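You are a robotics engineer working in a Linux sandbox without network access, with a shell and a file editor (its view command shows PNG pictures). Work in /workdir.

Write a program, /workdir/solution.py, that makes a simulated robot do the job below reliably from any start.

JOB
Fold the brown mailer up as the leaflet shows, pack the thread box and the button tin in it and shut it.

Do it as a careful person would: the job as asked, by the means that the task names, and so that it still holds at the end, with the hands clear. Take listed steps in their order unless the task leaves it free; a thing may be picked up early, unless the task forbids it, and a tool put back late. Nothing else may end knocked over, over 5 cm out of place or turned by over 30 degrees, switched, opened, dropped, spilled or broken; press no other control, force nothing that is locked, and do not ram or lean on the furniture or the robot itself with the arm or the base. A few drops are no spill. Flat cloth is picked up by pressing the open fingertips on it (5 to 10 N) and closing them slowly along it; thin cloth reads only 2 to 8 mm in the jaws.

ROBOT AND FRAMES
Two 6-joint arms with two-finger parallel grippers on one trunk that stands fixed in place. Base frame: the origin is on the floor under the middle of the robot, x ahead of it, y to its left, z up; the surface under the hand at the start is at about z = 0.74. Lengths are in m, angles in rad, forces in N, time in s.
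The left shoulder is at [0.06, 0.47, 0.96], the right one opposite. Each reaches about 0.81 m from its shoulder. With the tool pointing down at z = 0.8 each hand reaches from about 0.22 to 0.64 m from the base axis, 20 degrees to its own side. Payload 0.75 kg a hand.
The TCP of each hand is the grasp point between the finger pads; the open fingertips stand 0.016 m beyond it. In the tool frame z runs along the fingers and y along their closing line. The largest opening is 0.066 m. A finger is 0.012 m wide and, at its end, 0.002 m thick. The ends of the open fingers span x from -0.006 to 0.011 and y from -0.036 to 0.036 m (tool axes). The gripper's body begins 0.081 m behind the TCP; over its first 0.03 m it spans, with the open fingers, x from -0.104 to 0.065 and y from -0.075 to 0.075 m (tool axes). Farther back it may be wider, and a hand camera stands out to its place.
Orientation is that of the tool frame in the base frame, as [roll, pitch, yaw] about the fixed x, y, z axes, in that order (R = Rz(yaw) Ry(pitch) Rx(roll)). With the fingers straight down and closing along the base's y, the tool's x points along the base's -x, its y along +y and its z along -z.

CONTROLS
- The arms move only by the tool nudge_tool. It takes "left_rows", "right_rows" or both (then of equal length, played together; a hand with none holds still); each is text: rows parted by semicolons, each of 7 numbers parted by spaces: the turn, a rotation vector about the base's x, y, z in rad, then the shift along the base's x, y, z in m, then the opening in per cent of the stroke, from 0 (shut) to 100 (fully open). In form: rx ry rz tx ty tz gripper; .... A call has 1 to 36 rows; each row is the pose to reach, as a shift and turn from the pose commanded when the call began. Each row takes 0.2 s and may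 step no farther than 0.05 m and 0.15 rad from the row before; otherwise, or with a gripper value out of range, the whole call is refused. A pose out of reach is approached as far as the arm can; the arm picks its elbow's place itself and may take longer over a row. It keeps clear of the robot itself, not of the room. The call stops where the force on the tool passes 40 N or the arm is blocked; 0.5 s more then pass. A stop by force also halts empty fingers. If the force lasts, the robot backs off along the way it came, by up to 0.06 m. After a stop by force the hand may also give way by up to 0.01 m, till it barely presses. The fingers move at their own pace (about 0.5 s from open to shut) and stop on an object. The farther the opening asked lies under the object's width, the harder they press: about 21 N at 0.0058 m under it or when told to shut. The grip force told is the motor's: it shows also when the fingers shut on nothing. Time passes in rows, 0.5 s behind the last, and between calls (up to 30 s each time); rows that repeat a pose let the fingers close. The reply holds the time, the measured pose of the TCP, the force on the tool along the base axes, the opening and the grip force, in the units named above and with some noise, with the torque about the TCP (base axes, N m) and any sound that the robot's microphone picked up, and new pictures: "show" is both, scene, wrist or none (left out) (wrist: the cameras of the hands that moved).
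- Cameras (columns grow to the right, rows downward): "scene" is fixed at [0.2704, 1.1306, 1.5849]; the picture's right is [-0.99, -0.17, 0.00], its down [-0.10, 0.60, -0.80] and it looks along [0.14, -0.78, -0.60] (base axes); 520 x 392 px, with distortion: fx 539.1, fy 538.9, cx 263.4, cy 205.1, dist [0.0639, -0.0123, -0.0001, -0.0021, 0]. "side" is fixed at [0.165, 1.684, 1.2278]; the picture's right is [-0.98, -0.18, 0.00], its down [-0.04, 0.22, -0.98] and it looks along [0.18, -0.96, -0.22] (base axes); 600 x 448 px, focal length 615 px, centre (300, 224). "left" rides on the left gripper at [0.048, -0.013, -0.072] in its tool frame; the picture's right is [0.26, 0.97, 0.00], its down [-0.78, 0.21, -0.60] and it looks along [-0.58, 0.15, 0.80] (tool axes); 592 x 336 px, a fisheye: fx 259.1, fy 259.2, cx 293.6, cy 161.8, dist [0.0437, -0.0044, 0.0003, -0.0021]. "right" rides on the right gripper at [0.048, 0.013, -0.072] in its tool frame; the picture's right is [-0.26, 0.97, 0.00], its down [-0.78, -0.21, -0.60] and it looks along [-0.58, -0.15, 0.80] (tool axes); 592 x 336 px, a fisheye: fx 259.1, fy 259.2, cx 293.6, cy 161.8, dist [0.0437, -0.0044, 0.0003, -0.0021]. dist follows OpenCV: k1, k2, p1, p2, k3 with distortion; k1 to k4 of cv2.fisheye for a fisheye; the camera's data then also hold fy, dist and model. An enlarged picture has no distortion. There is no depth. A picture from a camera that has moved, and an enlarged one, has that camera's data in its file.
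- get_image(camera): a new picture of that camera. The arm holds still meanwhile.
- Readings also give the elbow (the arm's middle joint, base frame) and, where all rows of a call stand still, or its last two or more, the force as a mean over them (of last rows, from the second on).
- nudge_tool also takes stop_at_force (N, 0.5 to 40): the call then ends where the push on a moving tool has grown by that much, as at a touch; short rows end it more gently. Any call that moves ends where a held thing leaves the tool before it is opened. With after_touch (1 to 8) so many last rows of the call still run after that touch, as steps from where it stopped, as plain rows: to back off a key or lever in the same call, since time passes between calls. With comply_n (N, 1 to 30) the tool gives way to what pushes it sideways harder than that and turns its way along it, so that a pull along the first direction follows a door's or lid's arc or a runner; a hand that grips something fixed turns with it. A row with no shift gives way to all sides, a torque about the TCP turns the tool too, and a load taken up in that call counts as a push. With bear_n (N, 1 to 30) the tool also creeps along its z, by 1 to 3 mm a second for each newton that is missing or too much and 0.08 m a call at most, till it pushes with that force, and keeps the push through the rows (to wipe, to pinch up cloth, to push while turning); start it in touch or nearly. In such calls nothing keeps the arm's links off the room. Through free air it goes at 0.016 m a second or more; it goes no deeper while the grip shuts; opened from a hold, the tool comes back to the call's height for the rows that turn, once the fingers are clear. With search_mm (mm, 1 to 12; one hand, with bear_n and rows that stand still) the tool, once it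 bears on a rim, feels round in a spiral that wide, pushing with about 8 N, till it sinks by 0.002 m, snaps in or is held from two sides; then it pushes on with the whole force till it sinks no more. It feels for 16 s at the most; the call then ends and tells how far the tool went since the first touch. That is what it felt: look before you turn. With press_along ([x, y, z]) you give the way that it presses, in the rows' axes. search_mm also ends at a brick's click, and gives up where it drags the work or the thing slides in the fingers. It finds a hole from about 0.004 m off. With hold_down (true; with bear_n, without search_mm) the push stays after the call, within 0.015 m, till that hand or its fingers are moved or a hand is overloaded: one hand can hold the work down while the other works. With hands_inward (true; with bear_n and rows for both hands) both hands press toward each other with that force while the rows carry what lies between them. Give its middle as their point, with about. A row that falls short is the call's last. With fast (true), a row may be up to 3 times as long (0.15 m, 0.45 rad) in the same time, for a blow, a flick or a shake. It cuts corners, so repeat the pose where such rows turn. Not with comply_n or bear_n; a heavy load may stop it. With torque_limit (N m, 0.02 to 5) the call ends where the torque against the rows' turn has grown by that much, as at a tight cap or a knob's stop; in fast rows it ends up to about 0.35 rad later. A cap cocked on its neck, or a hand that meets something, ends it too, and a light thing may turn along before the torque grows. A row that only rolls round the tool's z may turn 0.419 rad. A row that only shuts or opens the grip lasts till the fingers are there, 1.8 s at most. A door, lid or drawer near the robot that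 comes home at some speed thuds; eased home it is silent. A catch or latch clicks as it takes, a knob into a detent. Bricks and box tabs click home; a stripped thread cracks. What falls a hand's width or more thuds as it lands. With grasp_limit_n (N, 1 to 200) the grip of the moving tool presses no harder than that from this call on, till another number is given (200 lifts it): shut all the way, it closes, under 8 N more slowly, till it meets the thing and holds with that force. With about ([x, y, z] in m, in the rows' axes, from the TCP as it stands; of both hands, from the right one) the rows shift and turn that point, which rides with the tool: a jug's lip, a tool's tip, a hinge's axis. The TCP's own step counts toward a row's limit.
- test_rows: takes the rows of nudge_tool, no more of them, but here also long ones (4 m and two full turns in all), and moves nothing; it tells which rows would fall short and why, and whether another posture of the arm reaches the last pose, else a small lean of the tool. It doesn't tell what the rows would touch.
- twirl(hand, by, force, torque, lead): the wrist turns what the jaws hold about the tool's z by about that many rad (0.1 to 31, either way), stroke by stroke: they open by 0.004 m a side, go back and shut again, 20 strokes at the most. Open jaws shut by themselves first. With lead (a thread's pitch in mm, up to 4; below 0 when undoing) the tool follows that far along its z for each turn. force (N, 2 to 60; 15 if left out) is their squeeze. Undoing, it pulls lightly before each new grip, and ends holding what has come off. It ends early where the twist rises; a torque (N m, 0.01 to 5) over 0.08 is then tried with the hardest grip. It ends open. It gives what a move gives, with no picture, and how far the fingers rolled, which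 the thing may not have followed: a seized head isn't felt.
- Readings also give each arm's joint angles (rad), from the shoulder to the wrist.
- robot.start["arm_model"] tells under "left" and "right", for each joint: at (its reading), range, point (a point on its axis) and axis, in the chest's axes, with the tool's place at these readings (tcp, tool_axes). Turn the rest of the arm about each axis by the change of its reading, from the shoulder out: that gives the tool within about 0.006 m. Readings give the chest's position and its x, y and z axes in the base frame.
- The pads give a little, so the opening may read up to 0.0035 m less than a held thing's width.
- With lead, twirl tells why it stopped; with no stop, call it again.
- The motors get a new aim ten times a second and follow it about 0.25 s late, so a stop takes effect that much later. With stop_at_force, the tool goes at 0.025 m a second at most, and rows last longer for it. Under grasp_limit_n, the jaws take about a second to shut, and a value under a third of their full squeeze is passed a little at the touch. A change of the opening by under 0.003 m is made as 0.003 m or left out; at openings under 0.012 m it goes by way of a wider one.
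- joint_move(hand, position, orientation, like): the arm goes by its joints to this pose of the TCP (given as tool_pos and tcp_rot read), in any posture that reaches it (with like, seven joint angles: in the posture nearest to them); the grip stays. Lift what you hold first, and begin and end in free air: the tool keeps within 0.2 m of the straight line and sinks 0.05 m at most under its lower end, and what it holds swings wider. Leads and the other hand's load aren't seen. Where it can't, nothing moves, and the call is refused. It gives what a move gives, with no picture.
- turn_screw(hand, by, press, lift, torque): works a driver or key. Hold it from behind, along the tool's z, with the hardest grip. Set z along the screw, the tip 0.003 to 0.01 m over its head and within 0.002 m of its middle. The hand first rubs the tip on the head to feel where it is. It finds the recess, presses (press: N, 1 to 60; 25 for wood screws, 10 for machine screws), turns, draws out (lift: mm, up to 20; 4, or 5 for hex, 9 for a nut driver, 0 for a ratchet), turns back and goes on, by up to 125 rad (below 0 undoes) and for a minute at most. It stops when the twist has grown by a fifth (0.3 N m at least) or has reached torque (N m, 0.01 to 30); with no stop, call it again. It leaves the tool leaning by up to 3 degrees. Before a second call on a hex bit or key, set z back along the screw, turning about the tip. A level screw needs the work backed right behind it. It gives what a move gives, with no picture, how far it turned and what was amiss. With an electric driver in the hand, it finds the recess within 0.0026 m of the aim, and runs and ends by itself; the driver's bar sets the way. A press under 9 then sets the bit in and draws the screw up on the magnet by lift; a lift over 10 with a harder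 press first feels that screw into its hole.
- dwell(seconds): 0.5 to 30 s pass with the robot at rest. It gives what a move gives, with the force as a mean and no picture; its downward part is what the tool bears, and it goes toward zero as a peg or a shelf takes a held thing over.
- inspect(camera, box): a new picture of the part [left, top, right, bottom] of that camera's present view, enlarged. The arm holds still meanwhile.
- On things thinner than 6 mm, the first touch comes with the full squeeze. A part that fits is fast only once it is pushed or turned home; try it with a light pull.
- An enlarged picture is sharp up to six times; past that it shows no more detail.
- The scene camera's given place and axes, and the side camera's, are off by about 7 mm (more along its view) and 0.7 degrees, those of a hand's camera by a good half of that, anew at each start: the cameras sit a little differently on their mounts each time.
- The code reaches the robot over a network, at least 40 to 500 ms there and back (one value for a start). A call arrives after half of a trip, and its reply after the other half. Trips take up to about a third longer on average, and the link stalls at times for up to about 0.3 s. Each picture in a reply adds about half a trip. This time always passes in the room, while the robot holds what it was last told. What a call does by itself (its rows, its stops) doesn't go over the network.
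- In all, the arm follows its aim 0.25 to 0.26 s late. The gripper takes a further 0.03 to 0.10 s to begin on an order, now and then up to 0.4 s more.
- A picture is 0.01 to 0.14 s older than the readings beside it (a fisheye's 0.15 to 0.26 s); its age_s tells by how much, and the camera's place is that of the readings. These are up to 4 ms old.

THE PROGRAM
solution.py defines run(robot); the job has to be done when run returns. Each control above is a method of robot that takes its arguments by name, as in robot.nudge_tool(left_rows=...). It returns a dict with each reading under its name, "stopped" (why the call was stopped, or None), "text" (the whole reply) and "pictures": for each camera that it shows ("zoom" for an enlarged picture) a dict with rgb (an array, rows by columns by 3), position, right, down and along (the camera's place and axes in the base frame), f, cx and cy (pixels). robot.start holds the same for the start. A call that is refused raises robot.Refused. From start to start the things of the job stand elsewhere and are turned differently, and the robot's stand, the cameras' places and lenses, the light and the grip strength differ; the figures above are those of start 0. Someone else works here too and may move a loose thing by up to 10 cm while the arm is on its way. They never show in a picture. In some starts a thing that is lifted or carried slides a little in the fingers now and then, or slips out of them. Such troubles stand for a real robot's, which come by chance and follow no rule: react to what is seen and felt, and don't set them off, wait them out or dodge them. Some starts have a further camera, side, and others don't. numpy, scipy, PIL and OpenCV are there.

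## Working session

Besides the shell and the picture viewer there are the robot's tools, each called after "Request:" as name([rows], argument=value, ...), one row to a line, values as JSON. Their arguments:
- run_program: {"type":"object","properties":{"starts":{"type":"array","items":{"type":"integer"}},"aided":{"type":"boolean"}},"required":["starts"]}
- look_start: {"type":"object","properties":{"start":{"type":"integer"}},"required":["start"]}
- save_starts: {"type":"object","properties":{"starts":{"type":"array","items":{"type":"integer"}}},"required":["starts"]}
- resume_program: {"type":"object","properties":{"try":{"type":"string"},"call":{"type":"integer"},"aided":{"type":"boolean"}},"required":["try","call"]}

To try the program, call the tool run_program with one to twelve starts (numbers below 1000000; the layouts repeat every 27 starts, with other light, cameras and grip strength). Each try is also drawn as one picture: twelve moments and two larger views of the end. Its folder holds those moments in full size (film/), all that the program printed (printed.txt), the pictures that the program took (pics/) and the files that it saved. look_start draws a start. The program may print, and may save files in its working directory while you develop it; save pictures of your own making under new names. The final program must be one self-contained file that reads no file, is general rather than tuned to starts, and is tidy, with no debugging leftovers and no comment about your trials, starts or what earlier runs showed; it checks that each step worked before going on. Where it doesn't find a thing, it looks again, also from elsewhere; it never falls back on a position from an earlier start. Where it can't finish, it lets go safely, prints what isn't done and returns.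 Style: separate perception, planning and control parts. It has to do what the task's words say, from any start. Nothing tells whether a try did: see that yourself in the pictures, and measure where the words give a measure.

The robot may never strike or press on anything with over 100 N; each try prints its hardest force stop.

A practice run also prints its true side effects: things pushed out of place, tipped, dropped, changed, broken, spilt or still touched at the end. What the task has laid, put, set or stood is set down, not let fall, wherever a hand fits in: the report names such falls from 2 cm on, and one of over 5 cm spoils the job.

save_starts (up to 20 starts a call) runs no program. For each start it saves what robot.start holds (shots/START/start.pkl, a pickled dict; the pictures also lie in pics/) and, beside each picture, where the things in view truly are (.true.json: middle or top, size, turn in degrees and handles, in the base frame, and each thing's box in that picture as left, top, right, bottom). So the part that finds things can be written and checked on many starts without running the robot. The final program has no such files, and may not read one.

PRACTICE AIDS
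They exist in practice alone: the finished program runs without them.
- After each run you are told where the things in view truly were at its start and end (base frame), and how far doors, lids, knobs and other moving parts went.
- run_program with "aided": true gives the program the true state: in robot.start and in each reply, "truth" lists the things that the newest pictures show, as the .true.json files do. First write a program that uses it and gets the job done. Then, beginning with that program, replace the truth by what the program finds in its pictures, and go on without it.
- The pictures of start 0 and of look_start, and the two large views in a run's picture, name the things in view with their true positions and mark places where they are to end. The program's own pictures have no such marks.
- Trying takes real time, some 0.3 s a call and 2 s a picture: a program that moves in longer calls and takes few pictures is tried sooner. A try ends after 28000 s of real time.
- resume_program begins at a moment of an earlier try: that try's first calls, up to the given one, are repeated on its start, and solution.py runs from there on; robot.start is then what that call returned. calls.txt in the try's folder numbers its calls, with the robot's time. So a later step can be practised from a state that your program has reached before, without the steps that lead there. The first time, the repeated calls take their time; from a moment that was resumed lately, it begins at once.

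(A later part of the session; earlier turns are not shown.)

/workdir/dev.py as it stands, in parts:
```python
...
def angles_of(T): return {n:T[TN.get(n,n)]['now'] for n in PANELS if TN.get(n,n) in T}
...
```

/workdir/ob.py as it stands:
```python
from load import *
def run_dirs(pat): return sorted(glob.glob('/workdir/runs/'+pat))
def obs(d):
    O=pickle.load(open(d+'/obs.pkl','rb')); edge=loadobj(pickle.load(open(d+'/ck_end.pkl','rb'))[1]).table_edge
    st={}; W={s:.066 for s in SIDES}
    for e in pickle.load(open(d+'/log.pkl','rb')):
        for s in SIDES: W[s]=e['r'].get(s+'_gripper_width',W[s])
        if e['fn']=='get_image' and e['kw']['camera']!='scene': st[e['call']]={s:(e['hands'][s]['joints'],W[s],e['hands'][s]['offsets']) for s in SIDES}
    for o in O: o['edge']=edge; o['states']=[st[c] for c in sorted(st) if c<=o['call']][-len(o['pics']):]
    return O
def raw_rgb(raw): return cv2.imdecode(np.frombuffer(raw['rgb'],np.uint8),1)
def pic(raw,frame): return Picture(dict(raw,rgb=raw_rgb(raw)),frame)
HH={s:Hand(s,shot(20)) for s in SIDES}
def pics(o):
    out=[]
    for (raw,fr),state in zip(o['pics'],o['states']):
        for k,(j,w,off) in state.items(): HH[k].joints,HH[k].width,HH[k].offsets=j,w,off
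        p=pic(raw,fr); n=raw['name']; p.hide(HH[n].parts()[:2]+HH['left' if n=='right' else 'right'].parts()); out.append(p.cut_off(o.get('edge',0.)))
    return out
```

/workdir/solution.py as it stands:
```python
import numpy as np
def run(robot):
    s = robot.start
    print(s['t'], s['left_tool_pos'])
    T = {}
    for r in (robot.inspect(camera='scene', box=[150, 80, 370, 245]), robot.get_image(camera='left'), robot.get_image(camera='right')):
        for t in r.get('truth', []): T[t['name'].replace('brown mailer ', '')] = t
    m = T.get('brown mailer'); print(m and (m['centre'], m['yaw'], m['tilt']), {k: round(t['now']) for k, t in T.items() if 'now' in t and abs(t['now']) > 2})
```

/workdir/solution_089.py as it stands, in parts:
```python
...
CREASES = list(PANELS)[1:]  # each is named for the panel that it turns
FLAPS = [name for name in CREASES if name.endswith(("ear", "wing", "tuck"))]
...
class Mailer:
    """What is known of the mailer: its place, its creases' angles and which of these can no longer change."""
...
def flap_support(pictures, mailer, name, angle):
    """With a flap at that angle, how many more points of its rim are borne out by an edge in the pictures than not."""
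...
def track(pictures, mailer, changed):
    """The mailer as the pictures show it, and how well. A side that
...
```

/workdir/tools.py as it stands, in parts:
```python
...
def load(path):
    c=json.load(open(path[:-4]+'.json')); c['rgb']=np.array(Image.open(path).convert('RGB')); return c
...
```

```bash
cd /workdir && cp solution_089.py solution.py
cat trk.py load.py | head -40; cat > fl.py <<'E'
# flap supports over all angles for the stored observations -> fl.pkl
from trk import *
from multiprocessing import Pool
G=track.__globals__
def one(d):
    out=[]
    for k,o in enumerate(obs(d)):
        if o['kind']!='mailer' or not set(o['changed'])&set(FLAPS): continue
        if d.endswith('269'): continue
        A=angles_of(o['truth']); cf=G['check_flap']
        def spy(pictures,mailer,name):
            out.append(dict(run=d[-12:],k=k,step=o['step'],name=name,n=len(pictures),truth=A.get(name),exp=mailer.angles[name],s0=flap_support(pictures,mailer,name,mailer.angles[name]),
                S=np.array([flap_support(pictures,mailer,name,a) for a in range(-120,121,3)]))); return cf(pictures,mailer,name)
        G['check_flap']=spy
        track(pics(o),Mailer(o['frame'],{n:o['angles'][n] for n in CREASES},o.get('fixed',())),o['changed']); G['check_flap']=cf
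    return out
with Pool(2) as p: R=[r for o in p.map(one,[d for a in sys.argv[1:] for d in run_dirs(a)],1) for r in o]
pickle.dump(R,open('fl.pkl','wb')); print(len(R))
E
time python3 fl.py '086*' '087*' '088*'
```

```text
# trk.py RUNPATTERN [from] [to] : offline tracker check against truth; draws v/a.png for the listed range with -d
from ob import *
import sys,time
def draw(p,m):
    im=np.clip(p.rgb+p.hidden[...,None]*[40,0,40],0,255).astype(np.uint8); im=cv2.resize(im,None,fx=1.5,fy=1.5,interpolation=cv2.INTER_CUBIC)
    for x,y in p.project(m.points(RIM,RIM_PANEL)): cv2.circle(im,(int(x*1.5+.75),int(y*1.5+.75)),0,(0,0,255),-1)
    f,pa,px,n=outer_edges(p,m); o,fd=find_edges(p,px,n,2); hd=fd&False
    for (x,y),a,b in zip(px,fd,hd): cv2.circle(im,(int(x*1.5+.75),int(y*1.5+.75)),1,(0,200,0) if a else (255,255,0) if b else (255,0,0),-1)
    return im[:,150:760]
def err(m,T):
    t=T.get('brown mailer'); s=''
    if t: s='d(%.1f %.1f %.1f)'%(*(m.frame[:2,3]-t['centre'][:2])*1000,np.degrees(rotvec(m.frame[:3,:3])[2])-t['yaw']-90)
    return s+' '+' '.join('%s=%.0f/%.0f'%(sh(n),m.angles[n],a) for n,a in angles_of(T).items() if abs(a-m.angles[n])>2.5)
if __name__=='__main__':
    a=[x for x in sys.argv if x[0]!='-']+[0,0,0]; ims=[]
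    for d in run_dirs(a[1]):
        print(d[-14:])
        for k,o in enumerate(obs(d)):
            if o['kind']!='mailer' or not int(a[2])<=k<=int(a[3] or 999): continue
            P=pics(o); t=time.time(); M=Mailer(o['frame'],{n:o['angles'][n] for n in CREASES},o.get('fixed',()))
            m,q=track(P,M,o['changed'])
            print(k,''.join(x[0]['name'][0] for x in o['pics']),'%.1fs q%.2f'%(time.time()-t,q),[sh(c) for c in o['changed']],err(m,o['truth']))
            if '-d' in sys.argv: ims+=[draw(p,m) for p in P]
    if ims: sheet(ims,'v/a.png',min(3,len(ims)) if len(ims)!=4 else 2)
import glob,pickle
exec(''.join(open(f).read() for f in sorted(glob.glob('/workdir/src/*.py'))))
STATE=''; TRUE=False
exec(open('/workdir/dev.py').read())
from tools import load as loadpic, sheet
def shot(s): return pickle.load(open(f'/workdir/shots/{s}/start.pkl','rb'))
def shot_truth(s):
    th={}
    for f in glob.glob(f'/workdir/shots/{s}/pics/*.true.json'):
        for t in json.load(open(f))['things']: th[t['name']]=t
    return th
287
real	1m46.079s
user	3m22.609s
sys	0m1.249s
```

```bash
cd /workdir && cat > fl2.py <<'E'
import pickle,numpy as np
R=pickle.load(open('fl.pkl','rb')); A=np.arange(-120,121,3)
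for key in sorted({(r['step'],r['name']) for r in R}):
    Q=[r for r in R if (r['step'],r['name'])==key]
    best=lambda r,lo:(lambda S,a:(a[S.argmax()],S.max()) if S.max()>=r['s0']+8 else (r['exp'],r['s0']))(r['S'][A>=lo],A[A>=lo])
    s=np.array([best(r,-30)[1] for r in Q])
    print(key,len(Q),'support pct',np.percentile(s,[0,10,50,100]).round(0),'far max',max(r['S'][A<-30].max() for r in Q).round(0),'changed:',[(r['run'][-3:],r['truth'],round(best(r,-30)[0]),round(best(r,-90)[0])) for r in Q if best(r,-30)[0]!=best(r,-90)[0]],
      'at87:',np.percentile([r['S'][A==87][0] for r in Q if (r['truth'] or 99)<50] or [np.nan],[0,100]).round(0),'at0:',np.percentile([r['S'][A==0][0] for r in Q if (r['truth'] or 0)>50] or [np.nan],[0,50,100]).round(0))
E
python3 fl2.py
```

```text
(2, 'left wing') 37 support pct [ 9. 15. 21. 47.] far max 46.0 changed: [('217', 11.0, 10, -48), ('230', 10.9, 10, -45), ('243', 10.8, 9, -51), ('248', 9.8, 9, -51), ('266', 8.5, -2, -48), ('266', 8.5, 8, -42), ('327', 10.6, 11, -42), ('328', 10.1, 10, -48), ('330', 9.5, 9, -48), ('332', 10.9, 11, -51), ('333', 9.9, 10, -45), ('334', 10.5, 10, -45), ('337', 10.4, 10, -48), ('340', 10.2, 10, -45), ('544', 8.7, 8, -45), ('550', 9.7, 12, -48), ('552', 10.7, 10, -45), ('562', 10.4, 9, -48), ('565', 10.4, 8, -48)] at87: [-68. -33.] at0: [nan nan nan]
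(4, 'left back ear') 35 support pct [17. 19. 24. 27.] far max 1.0 changed: [] at87: [nan nan] at0: [-6. -2.  4.]
(5, 'left front ear') 35 support pct [16. 21. 26. 29.] far max -5.0 changed: [] at87: [nan nan] at0: [-5. -0.  7.]
(6, 'right back ear') 38 support pct [12. 17. 25. 48.] far max 15.0 changed: [] at87: [-47. -47.] at0: [-6. -1.  4.]
(7, 'right front ear') 37 support pct [10. 19. 25. 40.] far max -4.0 changed: [] at87: [nan nan] at0: [-6. -1. 21.]
(15, 'left wing') 35 support pct [18. 23. 33. 54.] far max -12.0 changed: [] at87: [nan nan] at0: [-16.  -2.   7.]
(16, 'tuck') 35 support pct [12. 20. 26. 55.] far max -10.0 changed: [] at87: [nan nan] at0: [-21. -15. -10.]
(17, 'right wing') 35 support pct [24. 29. 41. 54.] far max -17.0 changed: [] at87: [nan nan] at0: [-16. -12.  -8.]
```

```bash
cd /workdir && ls -d runs/0{69,72,7[3-9],8[0-8]}_* 2>/dev/null | wc -l; grep -h "RECOVER" runs/0{69,7[2-9],8[0-8]}_*/say.txt | sed -E 's/RECOVER\[[0-9]+\]//; s/:[0-9]+//g; s/ \(the readings//; s/the force on the tool passed its limit//' | cut -c1-150 | sort | uniq -c | sort -rn | head -40; cat > t_f.py <<'E'
# highest force reading per skill over dev runs
import sys,glob,pickle,numpy as np,collections
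D=collections.defaultdict(list)
for d in [d for a in sys.argv[1:] for d in sorted(glob.glob('runs/'+a))]:
    M={}
    for e in pickle.load(open(d+'/log.pkl','rb')):
        names=[n for n,_ in e['where'] if n not in('play','move','follow','call','g','press','wait','settle','set_grip','carry_out','go','experiment','run','<lambda>','move_together','travel')]
        for s in('left','right'):
            if s+'_ft_force' in e['r'] and names:
                k=(names[-1],s,'mv' if s in e['moved'] else 'idle'); M[k]=max(M.get(k,0),np.linalg.norm(e['r'][s+'_ft_force']))
    for k,v in M.items(): D[k].append(v)
for k,v in sorted(D.items(),key=lambda kv:-max(kv[1]))[:22]: print(k,len(v),np.percentile(v,[50,90,100]).round(0))
E
python3 t_f.py '086*' '087*' '088*'
```

```text
80
     22   it did not hold
      5   the fingers missed the button tin pack fetch pick_up
      4   the fingers shut on nothing prepare bring hold take_hold hold_front pinch
      4   a hand could not follow its way prise_front
      4   a hand could not follow its way fold_ear travel travel
      3   the button tin slipped from the fingers pack put_in check_grip
      3   test roll_side stroke
      3   a hand could not follow its way roll_side catch g catch_side <lambda> give_up
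      2   the mailer is not to be made out prepare bring hold observe
      2   stopped in row 4 (right hand):  at 44 N (the reading roll_side squeeze_side give_up
      2   stopped in row 3 (left hand):  at 48 N roll_side squeeze_side give_up
      2   None
      1   the thread box slipped from the fingers pack put_in check_grip
      1   the right wing does not give way fold_wing fw fold_wing
      1   the mailer is not to be made out prepare bring hold free_hands observe
      1   the mailer is not to be made out observe
      1   the button tin slipped from the fingers pack put_in
      1   stopped in row 4 (left hand):  at 41 N prepare bring g drag move_together give_up
      1   stopped in row 3 (left hand):  at 43 N prepare bring g drag move_together give_up
      1   stopped in row 3 (left hand):  at 40 N roll_side let_go give_up
      1   stopped in row 1 (left hand):  at 43 N prise_front set_grip give_up
      1   stopped in row 1 (left hand):  at 40 N prise_front settle give_up
      1   it did not hold carry_out
      1   a hand could not follow its way roll_side g leave_side give_up
('prise_front', 'left', 'mv') 36 [30. 33. 37.]
('stroke_side', 'right', 'mv') 36 [21. 30. 35.]
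('fold_front', 'left', 'mv') 36 [22. 28. 33.]
('stroke_side', 'left', 'mv') 35 [21. 29. 31.]
('touch_down', 'left', 'mv') 36 [14. 17. 31.]
('park', 'left', 'idle') 36 [ 5. 11. 31.]
('roll_side', 'left', 'idle') 2 [27. 27. 27.]
('fold_wing', 'left', 'idle') 35 [24. 26. 27.]
('drag', 'left', 'mv') 36 [15. 20. 27.]
('prise_front', 'right', 'mv') 34 [22. 25. 26.]
('view_blank', 'right', 'mv') 36 [20. 23. 26.]
('put_in', 'right', 'mv') 35 [20. 24. 26.]
('prise_front', 'right', 'idle') 36 [23. 25. 26.]
('fold_front', 'right', 'idle') 36 [24. 25. 26.]
('touch_down', 'left', 'idle') 36 [14. 18. 26.]
('drag', 'right', 'mv') 36 [22. 24. 26.]
('fold_tuck', 'left', 'idle') 35 [23. 24. 26.]
('hold_side', 'right', 'mv') 35 [21. 23. 26.]
('touch_down', 'right', 'mv') 36 [22. 24. 25.]
('anchor', 'right', 'idle') 36 [ 8. 12. 25.]
('pinch', 'left', 'idle') 36 [22. 24. 25.]
('let_go', 'right', 'mv') 36 [19. 22. 25.]
```

```bash
cd /workdir && cmp solution.py solution_089.py && diff -r src src_bak15b && echo same; wc -l src/*.py
```

```text
same
    92 src/a_geometry.py
   279 src/b_models.py
   432 src/c_perception.py
   248 src/d_planning.py
   279 src/e_control.py
   467 src/f_skills.py
   350 src/g_job.py
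  2147 total
```

```bash
cd /workdir && cat src/f_skills.py
```

```text
# ---------------------------------------------------------------- control: the moves on the mailer
# Points are in mm and attitudes in degrees, in the mailer's frame.

class Skills:
    def __init__(self, arms, mailer):
        self.arms, self.mailer = arms, mailer
        self.last_grasp, self.wing_scale = None, dict.fromkeys(SIDES, 1.0)

    def travel(self, hand, tip, width=None):
        if width is not None:
            hand.grip = 100 * width * MM / OPENING
        self.arms.travel(hand, tip, self.mailer)

    def park(self, hand):
        self.travel(hand, rest_pose(hand))

    def follow(self, hand, stops, **options):
        """Go through pairs of a pose and an opening in mm."""
        self.arms.move(hand, *(tip for tip, _ in stops), widths=[width * MM for _, width in stops], **options)

    # Holding the mailer

    def touch_down(self, hand, hold, force):
        """Bear on the flat card with the shut fingers; `hold` is a spot, a lean and a spin."""
        high, over, down = way_down(self.mailer, hold)
        self.travel(hand, high, 0)
        self.arms.move(hand, over)
        self.arms.settle(hand)
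        self.arms.move(hand, down, speed=0.02)
        self.arms.press(hand, force / 2)
        self.arms.press(hand, force)

    def pinch(self, hand, force, *way):
        """Come down over a wall and take it by its faces."""
        self.travel(hand, drawn_back(way[0], 0.045), 32)
        self.arms.settle(hand)
        self.arms.move(hand, *way, speed=0.06)
        self.arms.set_grip(hand, 0, grasp_limit_n=force)
        if hand.width < 0.6 * MM:
            raise Failure("the fingers shut on nothing")

    def hold_flat(self, hand):
        self.touch_down(hand, flat_hold(hand, self.mailer), 13)

    def hold_floor(self, hand):
        self.touch_down(hand, ((18, -68), (-22, -37), 165), 13)

    def hold_front(self, hand):
        """Take the front wall, which sets it upright."""
        self.pinch(hand, 15, *(front_grasp(hand, self.mailer, angle) for angle in (self.mailer.angles["front"], 90)))
        self.mailer.angles["front"] = 88

    def hold_side(self, hand):
        """Take a finished side wall and bear down on it."""
        self.pinch(hand, FULL_GRIP, side_grasp(hand, self.mailer))
        self.arms.press(hand, 12)

    def hold_ear(self, hand):
        """Take a back ear and bear down on it, which draws the back wall upright."""
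        mailer, side, name = self.mailer, SIDES[hand.side], f"{hand.side} back ear"

        def grasp(angle):  # the ear turned a little outward leaves room for the other hand
            ear = mailer.moved_with(name, {"back": 90, name: 90}, {"back": angle, name: 78})
            return ear.tool((20, 84.8 * side, 28), (-32, 0), -180 * side)

        self.pinch(hand, FULL_GRIP, grasp(mailer.angles["back"]))
        hand.push = -12 * UP
        self.arms.move(hand, grasp(93), speed=0.01)
        mailer.angles["back"] = 89

    def let_go(self, hand):
        """Stop bearing down, open the fingers if they hold anything, and draw back."""
        arms = self.arms
        hand.push = np.zeros(3)
        if hand.width > 0.6 * MM:
            arms.play({hand: [hand.aim]})
            arms.set_grip(hand, max(hand.width + 4 * MM, 0.026))
        if hand.goal[2, 3] < TABLE_Z + 15 * MM:
            arms.move(hand, shifted(hand.goal, 15 * MM * UP), speed=0.04)
        arms.move(hand, drawn_back(hand.goal, 0.055))

    def withdraw(self, hand):
        """Get a hand clear of the work from wherever it stands; it keeps a good that it carries."""
        try:
            if len(hand.load):
                self.arms.move(hand, shifted(hand.goal, 0.05 * UP), speed=0.05)
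            elif hand.goal[2, 3] < TABLE_Z + 0.2:
                self.let_go(hand)
        except Failure:
            self.arms.anchor(hand)

    def drag(self, target):
        """Slide the flat blank along the table under the fingertips; it takes both hands to turn it."""
        arms, mailer = self.arms, self.mailer
        holds = drag_holds(arms.hands.values(), mailer, target)
        for hand in arms.hands.values():
            if hand in holds:
                self.touch_down(hand, holds[hand], 9)
            else:
                self.park(hand)
        ends = {hand: target @ inverse(mailer.frame) @ hand.goal for hand in holds}
        for hand, end in ends.items():
            way = (end - hand.goal)[:3, 3]
            hand.push += 3 * way / max(np.linalg.norm(way), 0.02)
        arms.move_together(ends, 0.05)
        mailer.frame = target
        for hand in ends:
            self.let_go(hand)

    def slide(self, hand, target):
        """Slide the mailer to a place by the wall that the hand pinches, and bear down on it there."""
        arms, mailer = self.arms, self.mailer
        hand.push = np.zeros(3)
        arms.move(hand, target @ inverse(mailer.frame) @ hand.goal, speed=0.05)
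        arms.settle(hand, UP)
        arms.press(hand, 10)
        mailer.frame = target

    def slip_under(self, hand, way, rise, tilt):
        """The other hand lifts and tilts the mailer by its front wall while this one slips a finger under the card."""
        arms, holder = self.arms, self.arms.other(hand)
        self.travel(hand, way[0], 66)
        arms.move(hand, way[1])
        arms.settle(hand)
        held, trim, holder.push = holder.goal, holder.trim, np.zeros(3)
        roll = self.mailer.frame[:3, 0] * SIDES[hand.side] * np.radians(tilt)
        arms.move(holder, shifted(turn_about(held[:3, 3], roll) @ held, rise * MM * UP), speed=0.03)
        arms.settle(holder)
        arms.move(hand, *way[2:], speed=0.05)
        holder.trim = trim
        arms.move(holder, held, speed=0.03)
        arms.press(holder, 10)

    # Front and back wall

    def prise_front(self, hand):
        """Raise the flat front wall by its edge: one finger closes on the edge, the other bears
        on the floor behind the crease, and the hand turns about that one."""
        arms, mailer = self.arms, self.mailer
        near, far = -1, 1

        def tool(finger, u, z, turn):
            return mailer.tool((u, 24, z), (turn, 0), -90, finger * hand.width / 2 / MM)

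        def height(finger):
            return apply(inverse(mailer.frame) @ hand.tip, [0, finger * hand.width / 2, 0])[2] / MM

        self.travel(hand, mailer.tool((-84, 24, 50), (-4, 0), -90), 66)
        arms.move(hand, tool(near, -117, 6.5, -4), speed=0.06)
        arms.settle(hand)
        arms.move(hand, tool(near, -117, -3, -4), speed=0.02)
        table = height(near)
        arms.move(hand, tool(near, -116, table + 0.5, -4), tool(near, -109.5, table + 0.5, -4), speed=0.015)
        arms.settle(hand, UP)
        lean, pivot = -2.4, table + 3
        for _ in range(4):
            hand.aim = hand.joints_for(tool(far, -43.5, pivot, lean))
            arms.press(hand, 11, far, 2 * mailer.frame[:3, 0])
            pivot = height(far)
            step = pivot - height(near)
            if 2.3 < step < 3.3:
                break
            lean -= np.degrees((2.9 - step) * MM / OPENING)
        arms.set_grip(hand, 50 * MM, grasp_limit_n=5)
        if hand.width > 56 * MM:
            for rock in (0.7, 0):
                arms.play({hand: [hand.joints_for(tool(far, -43.5, pivot, lean + rock))] * 2})
            arms.move(hand, tool(far, -43.5, pivot, lean + 8), speed=0.015)
            lean = 40
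            arms.move(hand, tool(far, -43.5, pivot, lean), speed=0.025)
            mailer.angles["front"] = 19
        hand.push = np.zeros(3)
        arms.move(hand, tool(far, -47, pivot + 15, lean), speed=0.06)
        hand.grip = 100.0
        arms.move(hand, tool(far, -55, pivot + 55, 0))

    def fold_front(self, hand):
        """Sweep the front wall far past the right angle at which it is to rest, and hold it till the crease sets."""
        def fingers(*way):
            return [self.mailer.tool((u, -32, z), (0, 21), -90, -33.3) for u, z in way]

        self.travel(hand, *fingers((-118, 60)), 66)
        self.arms.move(hand, *fingers((-118, 20)))
        self.arms.settle(hand)
        self.arms.move(hand, *fingers((-118, 6), (-108, 8), (-98, 22), (-85, 34), (-72, 42), (-55, 47), (-36, 45),
                                      (-23, 36)), speed=0.04)
        self.arms.move(hand, *fingers((-13, 23)), speed=0.004)  # the ears' corners rub on the sides and give way slowly
        self.arms.wait(7)
        self.arms.move(hand, *fingers((-30, 42), (-55, 50), (-70, 55)), speed=0.05)
        self.arms.move(hand, *fingers((-70, 100)))
        self.mailer.angles.update({"front": 83, "left front ear": -8, "right front ear": -8})

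    def slip_under_lid(self, hand):
        self.slip_under(hand, [self.mailer.tool((150, v, z), (0, 55), 0, 33.3)
                               for v, z in ((155, 45), (144, 7), (70, 5))], 36, 8)

    def lift_back(self, hand):
        """With a finger under the lid, raise it and the back wall half way."""
        def finger(angle, v, lean, spin):
            return self.mailer.tool(behind_back_wall(angle, 93, v, 2.5), lean, spin, 33.3)

        way = [finger(*stop) for stop in ((8, 64, (0, 55), 0), (15, 56, (0, 55), -5), (30, 55, (0, 55), -20),
                                          (50, 55, (0, 55), -40), (70, 55, (0, 55), -60), (85, 58, (8, 52), -78))]
        self.arms.move(hand, *way, speed=0.05)
        self.arms.wait(4)
        self.arms.move(hand, way[4], way[3], finger(28, 55, (0, 55), -25), finger(28, 150, (0, 55), -25))
        self.mailer.angles["back"] = 42

    def fold_back(self, hand):
        """Push the raised back wall over by the lid, and hold it till the crease sets."""
        def fingers(*way):
            return [self.mailer.tool(behind_back_wall(angle, radius, v, 4), lean, spin)
                    for angle, radius, v, lean, spin in way]

        over = fingers((25, 95, 50, (20, 55), -60), (55, 95, 50, (20, 55), -60), (75, 95, 50, (25, 50), -70),
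                       (92, 93, 50, (28, 40), -80), (105, 90, 50, (25, 25), -90), (122, 87, 50, (15, 18), -90),
                       (135, 76, 45, (8, 15), -90))
        away = fingers((138, 56, 45, (8, 15), -90), (120, 72, 50, (15, 18), -90), (105, 85, 50, (25, 25), -90),
                       (80, 85, 50, (35, 35), -90), (65, 85, 50, (35, 40), -90), (65, 85, 150, (25, 35), -90))
        self.travel(hand, *fingers((25, 95, 150, (20, 55), -60)), 0)
        self.arms.move(hand, *over, speed=0.09)
        self.arms.move(hand, *fingers((141, 62, 40, (5, 12), -90), (143, 52, 40, (0, 10), -90)), speed=0.04)
        for _ in range(5):  # the ears' corners now rub on the sides, and only give way to a steady push
            hand.aim = hand.joints.copy()
            self.arms.press(hand, 13, aside=-8 * self.mailer.frame[:3, 0])
            self.arms.wait(2)
            if (hand.tip - self.mailer.frame)[2, 3] < 33 * MM:
                break
        self.arms.wait(5)
        hand.push = np.zeros(3)
        self.arms.move(hand, *away)
        self.mailer.angles.update({"back": 87, "left back ear": -16, "right back ear": -16})

    def nudge_back(self, hand):
        """Straddle a flat wing and push the back wall upright by the lid; let it come back gently."""
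        finger = partial(astride_wing, hand, self.mailer)
        behind = 68 + 120 * np.tan(np.radians(90 - self.mailer.angles["back"]))
        self.travel(hand, finger(behind, 150), 66)
        self.arms.move(hand, finger(behind, 66))
        self.arms.move(hand, finger(44, 66), speed=0.04)
        self.arms.move(hand, finger(75, 66), speed=0.02)
        self.arms.move(hand, finger(90, 70), finger(90, 150))

    def lay_wing_back(self, hand):
        """Push a wing that stands a little forward out of the side's way."""
        finger = partial(astride_wing, hand, self.mailer)
        self.travel(hand, finger(85, 160), 66)
        self.arms.move(hand, finger(85, 112))
        self.arms.settle(hand)
        self.arms.move(hand, finger(122, 112), speed=0.04)
        self.arms.move(hand, finger(95, 112), finger(95, 160))
        self.mailer.angles[f"{hand.side} wing"] = 0

    # Ears and sides

    def fold_ear(self, hand, end):
        """Push an ear round with the shut fingers, far past the right angle at which it is to rest."""
        arms, mailer, name = self.arms, self.mailer, f"{hand.side} {end} ear"
        beside = partial(beside_ear, hand, mailer, end)
        start, gap = np.clip(mailer.angles[name], -30, 0), 27 if end == "back" else 20
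        self.travel(hand, beside(start, 70, gap), 0)
        arms.move(hand, beside(start, 38, gap))
        arms.settle(hand)
        arms.move(hand, *map(beside, (start, 10, 35, 60, 90, 120, 140, 158)), speed=0.06)
        arms.wait(3)
        arms.move(hand, beside(140), beside(115), beside(85), beside(75, 38, 10), speed=0.08)
        mailer.angles.update({name: 88, "back": min(mailer.angles["back"], 76)})
        arms.move(hand, drawn_back(hand.goal, 0.06))

    def raise_side(self, hand):
        """Slip one open finger under a side and swing it upright."""
        side = SIDES[hand.side]

        def fingers(*way):
            spots = [radius * np.array([np.cos(np.radians(angle)), np.sin(np.radians(angle))]) for radius, angle in way]
            return [self.mailer.tool((-12, side * (88.2 + out), z), (0, 42 * side), 0, 33.3 * side) for out, z in spots]

        self.slip_under(hand, fingers((150, 16), (138, 6), (126, 5), (111, 4)), 18, 3.5)
        self.arms.move(hand, *fingers((105, 15), (98, 30), (95, 50), (92, 75), (88, 96)), speed=0.08)
        self.arms.wait(3)
        self.arms.move(hand, *fingers((92, 80), (110, 55), (150, 40)))
        self.mailer.angles[f"{hand.side} outer"] = 48

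    def push_side_over(self, hand):
        """Push a raised side over its ears with the inner finger, and go down astride it."""
        finger = partial(astride_side, hand, self.mailer)
        self.travel(hand, *finger(200, 72, 66, 20))
        self.follow(hand, [finger(130, 85, 66, 12), finger(90, 92, 66, 5), finger(66, 97, 66), finger(54, 94, 66)],
                    speed=0.07)
        self.follow(hand, [finger(44, 78, 66), finger(42, 61, 66), finger(45, 46, 58), finger(54, 31, 42)], speed=0.04)

    def catch_side(self, hand):
        """Get astride a side that has sprung back: the outer finger sets it upright, then the inner one folds it."""
        finger = partial(outside_side, hand, self.mailer)
        self.travel(hand, *finger(139, 75, 66, 1))
        self.follow(hand, [finger(137, 37, 66, 1)], speed=0.05, grasp_limit_n=FULL_GRIP)
        self.arms.settle(hand)
        self.follow(hand, [finger(119, 34, 66, 1), finger(106, 39, 66, 1), finger(96, 43, 62, 0.7),
                           finger(94, 43, 50, 0.3), finger(95, 42, 47, 0), finger(96, 31, 42, 0)], speed=0.03)

    def squeeze_side(self, hand):
        """Squeeze the two walls of a side together, from astride it."""
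        finger = partial(astride_side, hand, self.mailer)
        self.follow(hand, [finger(60, 20, 32), finger(65, 11, 25, 0, -4)], speed=0.03)
        hand.grip = 0.0
        self.arms.move(hand, finger(80, 11.5, 9.5, 0, 3)[0], speed=0.012, grasp_limit_n=FULL_GRIP)

    def loosen_side(self, hand, leave=False):
        """Let a squeezed side spring half way back, and get astride it for another try or else leave it."""
        hand.push = np.zeros(3)
        onward = [(47, 58, 66), (70, 85, 66), (70, 110, 66)] if leave else [(54, 31, 42)]
        way = [astride_side(hand, self.mailer, *stop) for stop in ((62, 24, 30), (54, 33, 42), (45, 46, 58), *onward)]
        self.follow(hand, way, speed=0.03, grasp_limit_n=FULL_GRIP)

    def stroke_side(self, hand):
        """Stroke a rolled side downward under a light grip, which draws its tab into the slot."""
        arms, side = self.arms, SIDES[hand.side]
        high, low = (self.mailer.tool((-10, side * 85, z), (-8, 0), -180 * side) for z in (32, 21))
        hand.push = np.zeros(3)
        arms.set_grip(hand, 0.014)
        arms.move(hand, high, speed=0.05)
        arms.set_grip(hand, 0, grasp_limit_n=14)
        hand.push = -16 * UP
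        arms.move(hand, low, speed=0.01)

    def press_side(self, hand):
        """Press the top of a rolled side level, which sets its tab deep in the slot."""
        def over(z):
            return astride_side(hand, self.mailer, 82, z, 4)

        self.follow(hand, [over(72)], grasp_limit_n=FULL_GRIP)
        self.arms.settle(hand)
        self.follow(hand, [over(60)], speed=0.02)
        self.arms.press(hand, 10)
        self.arms.wait(3)
        hand.push = np.zeros(3)
        self.follow(hand, [over(100)])

    # Goods

    def pick_up(self, hand, good):
        arms, grasp = self.arms, choose_grasp(hand, good, self.mailer)
        self.travel(hand, shifted(grasp, 0.035 * UP), 66)
        arms.settle(hand)
        arms.move(hand, grasp, speed=0.05)
        arms.set_grip(hand, good.size[1] + 4 * MM)
        arms.set_grip(hand, 0, grasp_limit_n=10)
        if not good.fills(hand.width):
            raise Failure(f"the fingers missed the {good.name}")
        hand.load, self.last_grasp = apply(inverse(grasp) @ good.frame, good.rims), grasp
        arms.move(hand, shifted(grasp, 0.05 * UP))

    def put_back(self, hand):
        """Set the held good down where it was picked up."""
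        self.travel(hand, shifted(self.last_grasp, 0.05 * UP))
        self.arms.move(hand, self.last_grasp, speed=0.04)
        hand.load = NO_LOAD
        self.arms.set_grip(hand, OPENING)
        self.arms.move(hand, shifted(self.last_grasp, 0.06 * UP))

    def put_in(self, hand, good):
        """Set the held good down on the mailer's floor, right of its middle."""
        arms = self.arms

        def over(rise, u=0):
            return self.mailer.tool((u, -22, 8.5 + rise), (-17, -3), 180)

        def check_grip():
            if not len(hand.load):
                raise Failure(f"the {good.name} slipped from the fingers")

        check_grip()
        self.travel(hand, over(90, -22))
        check_grip()
        for rise, speed in ((70, 0.1), (10, 0.07)):
            arms.move(hand, over(rise), speed=speed)
            arms.settle(hand)
            check_grip()
        arms.move(hand, over(-2), speed=0.02)
        arms.set_grip(hand, good.size[1] + 6 * MM)
        hand.load, good.frame = NO_LOAD, self.mailer.frame @ pose(position=(0, -22 * MM, CARD / 2))
        arms.move(hand, over(65))

    def push_left(self, hand):
        """Make room for the second good: the opening fingers slide the first one to the left."""
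        def spot(v, z, roll):
            return self.mailer.tool((0, v, z), (-17, -roll), 180)

        self.travel(hand, spot(-52, 72, 0), 0)
        self.arms.move(hand, spot(-52, 9, 0))
        self.follow(hand, [(spot(-17, 9, 4), 66)], speed=0.025, grasp_limit_n=FULL_GRIP)
        self.follow(hand, [(spot(-22, 15, 4), 55), (spot(-22, 85, 6), 55)])

    # Lid

    def fold_wing(self, hand):
        """Sweep a wing round with one finger, then squeeze it toward the lid with both. Too far out the finger slips
        off, and too near the crease it only bends the lid; so it goes in stages that make up for the arm's give."""
        side, lid = SIDES[hand.side], self.mailer.moved_with("lid", {"back": 90}, self.mailer.angles)
        scale = np.clip(self.wing_scale[hand.side], 0.7, 1.2)
        self.wing_scale[hand.side] = 0.88 * scale  # for another try

        def fingers(*way):
            return [(lid.tool((51.5 - ahead, side * (76.8 + outward), 113), (0, 60 * side), -90 * side,
                              -side * width / 2), width) for ahead, outward, width in way]

        self.travel(hand, *fingers((-20, 85, 50))[0])
        self.follow(hand, fingers((-19, 38 * scale, 50)))
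        self.arms.settle(hand)
        self.follow(hand, fingers((0, 38 * scale, 50)), speed=0.04, grasp_limit_n=FULL_GRIP)
        for k, (ahead, outward) in enumerate(((21, 34), (31, 26), (38, 15), (40, 3), (39, -8), (36, -18))):
            hand.push = -1.5 * lid.frame[:3, :3] @ unit(np.array([outward, side * ahead, 0]))
            self.follow(hand, fingers((ahead * scale, outward * scale, 40 * scale + 12)), speed=0.04)
            if k and (hand.goal - hand.tip)[:3, 3] @ unit(hand.push) > 10 * MM:
                self.wing_scale[hand.side] = 1.12 * scale
                raise Failure(f"the {hand.side} wing does not give way")
            hand.correct(np.zeros(3))
        hand.push, gap = np.zeros(3), 20 * min(scale, 1)
        self.follow(hand, fingers((27.5, -25, 33), (gap - 3.5, -30.5, gap)), speed=0.025)
        self.arms.wait(8)
        self.follow(hand, fingers((31, -18, 38), (38, -4, 48), (39, 17, 50), (51, 55, 50)), speed=0.06)
        self.mailer.angles[f"{hand.side} wing"] = 87

    def fold_tuck(self, hand):
        """Pinch the tuck flap from the side and turn it about its crease."""
        arms, mailer = self.arms, self.mailer

        def grasp(angle):
            tuck = mailer.moved_with("tuck", {"back": 90}, {**mailer.angles, "tuck": angle})
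            return tuck.tool((51.5, -55, 189), (0, -88), -90)

        now = mailer.angles["tuck"]
        self.pinch(hand, FULL_GRIP, grasp(now))
        arms.move(hand, *map(grasp, np.linspace(now, 110, 6)[1:]), speed=0.06)
        arms.wait(4)
        arms.move(hand, grasp(85), grasp(65), speed=0.08)
        mailer.angles["tuck"] = 61
        arms.set_grip(hand, 0.03)
        arms.move(hand, drawn_back(hand.goal, 0.065))

    def shut_lid(self, hand):
        """Take lid and tuck flap across their corner, lead the flap in behind the front wall and press the lid down."""
        mailer = self.mailer

        def on_tuck(lid, tuck, width, rise=0):
            return mailer.tool(corner_spots(lid, tuck, 32)[0] + rise * UP, (15, 10), -90, -width / 2), width

        def on_both(lid, tuck):
            front, rear = corner_spots(lid, tuck)
            return mailer.tool((front + rear) / 2, (90 - lid - tuck / 2, 0), -90), np.linalg.norm(front - rear)

        self.travel(hand, *on_tuck(0, 60, 66, 30))
        self.arms.settle(hand)
        self.follow(hand, [on_tuck(0, 65, 66), on_tuck(6, 90, 60), on_tuck(14, 104, 48), on_both(22, 114)], speed=0.035)
        self.follow(hand, [on_both(35, 120), on_both(50, 120), on_both(60, 120), on_both(68, 118)], speed=0.035)
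        self.follow(hand, [on_lid(mailer, 72, 28, 50), on_lid(mailer, 80, 15)], speed=0.03)
        self.press_lid(hand)

    def press_lid(self, hand):
        """Press the lid down with one finger, and hold it till its crease sets."""
        self.arms.move(hand, on_lid(self.mailer, 92, 5)[0], speed=0.03)
        self.arms.press(hand, 6, 1)
        self.arms.wait(8)
        hand.push = np.zeros(3)
        self.arms.move(hand, shifted(hand.goal, 0.06 * UP), speed=0.04)
        self.mailer.angles.update(dict.fromkeys(("lid", "tuck", "left wing", "right wing"), 90))
```

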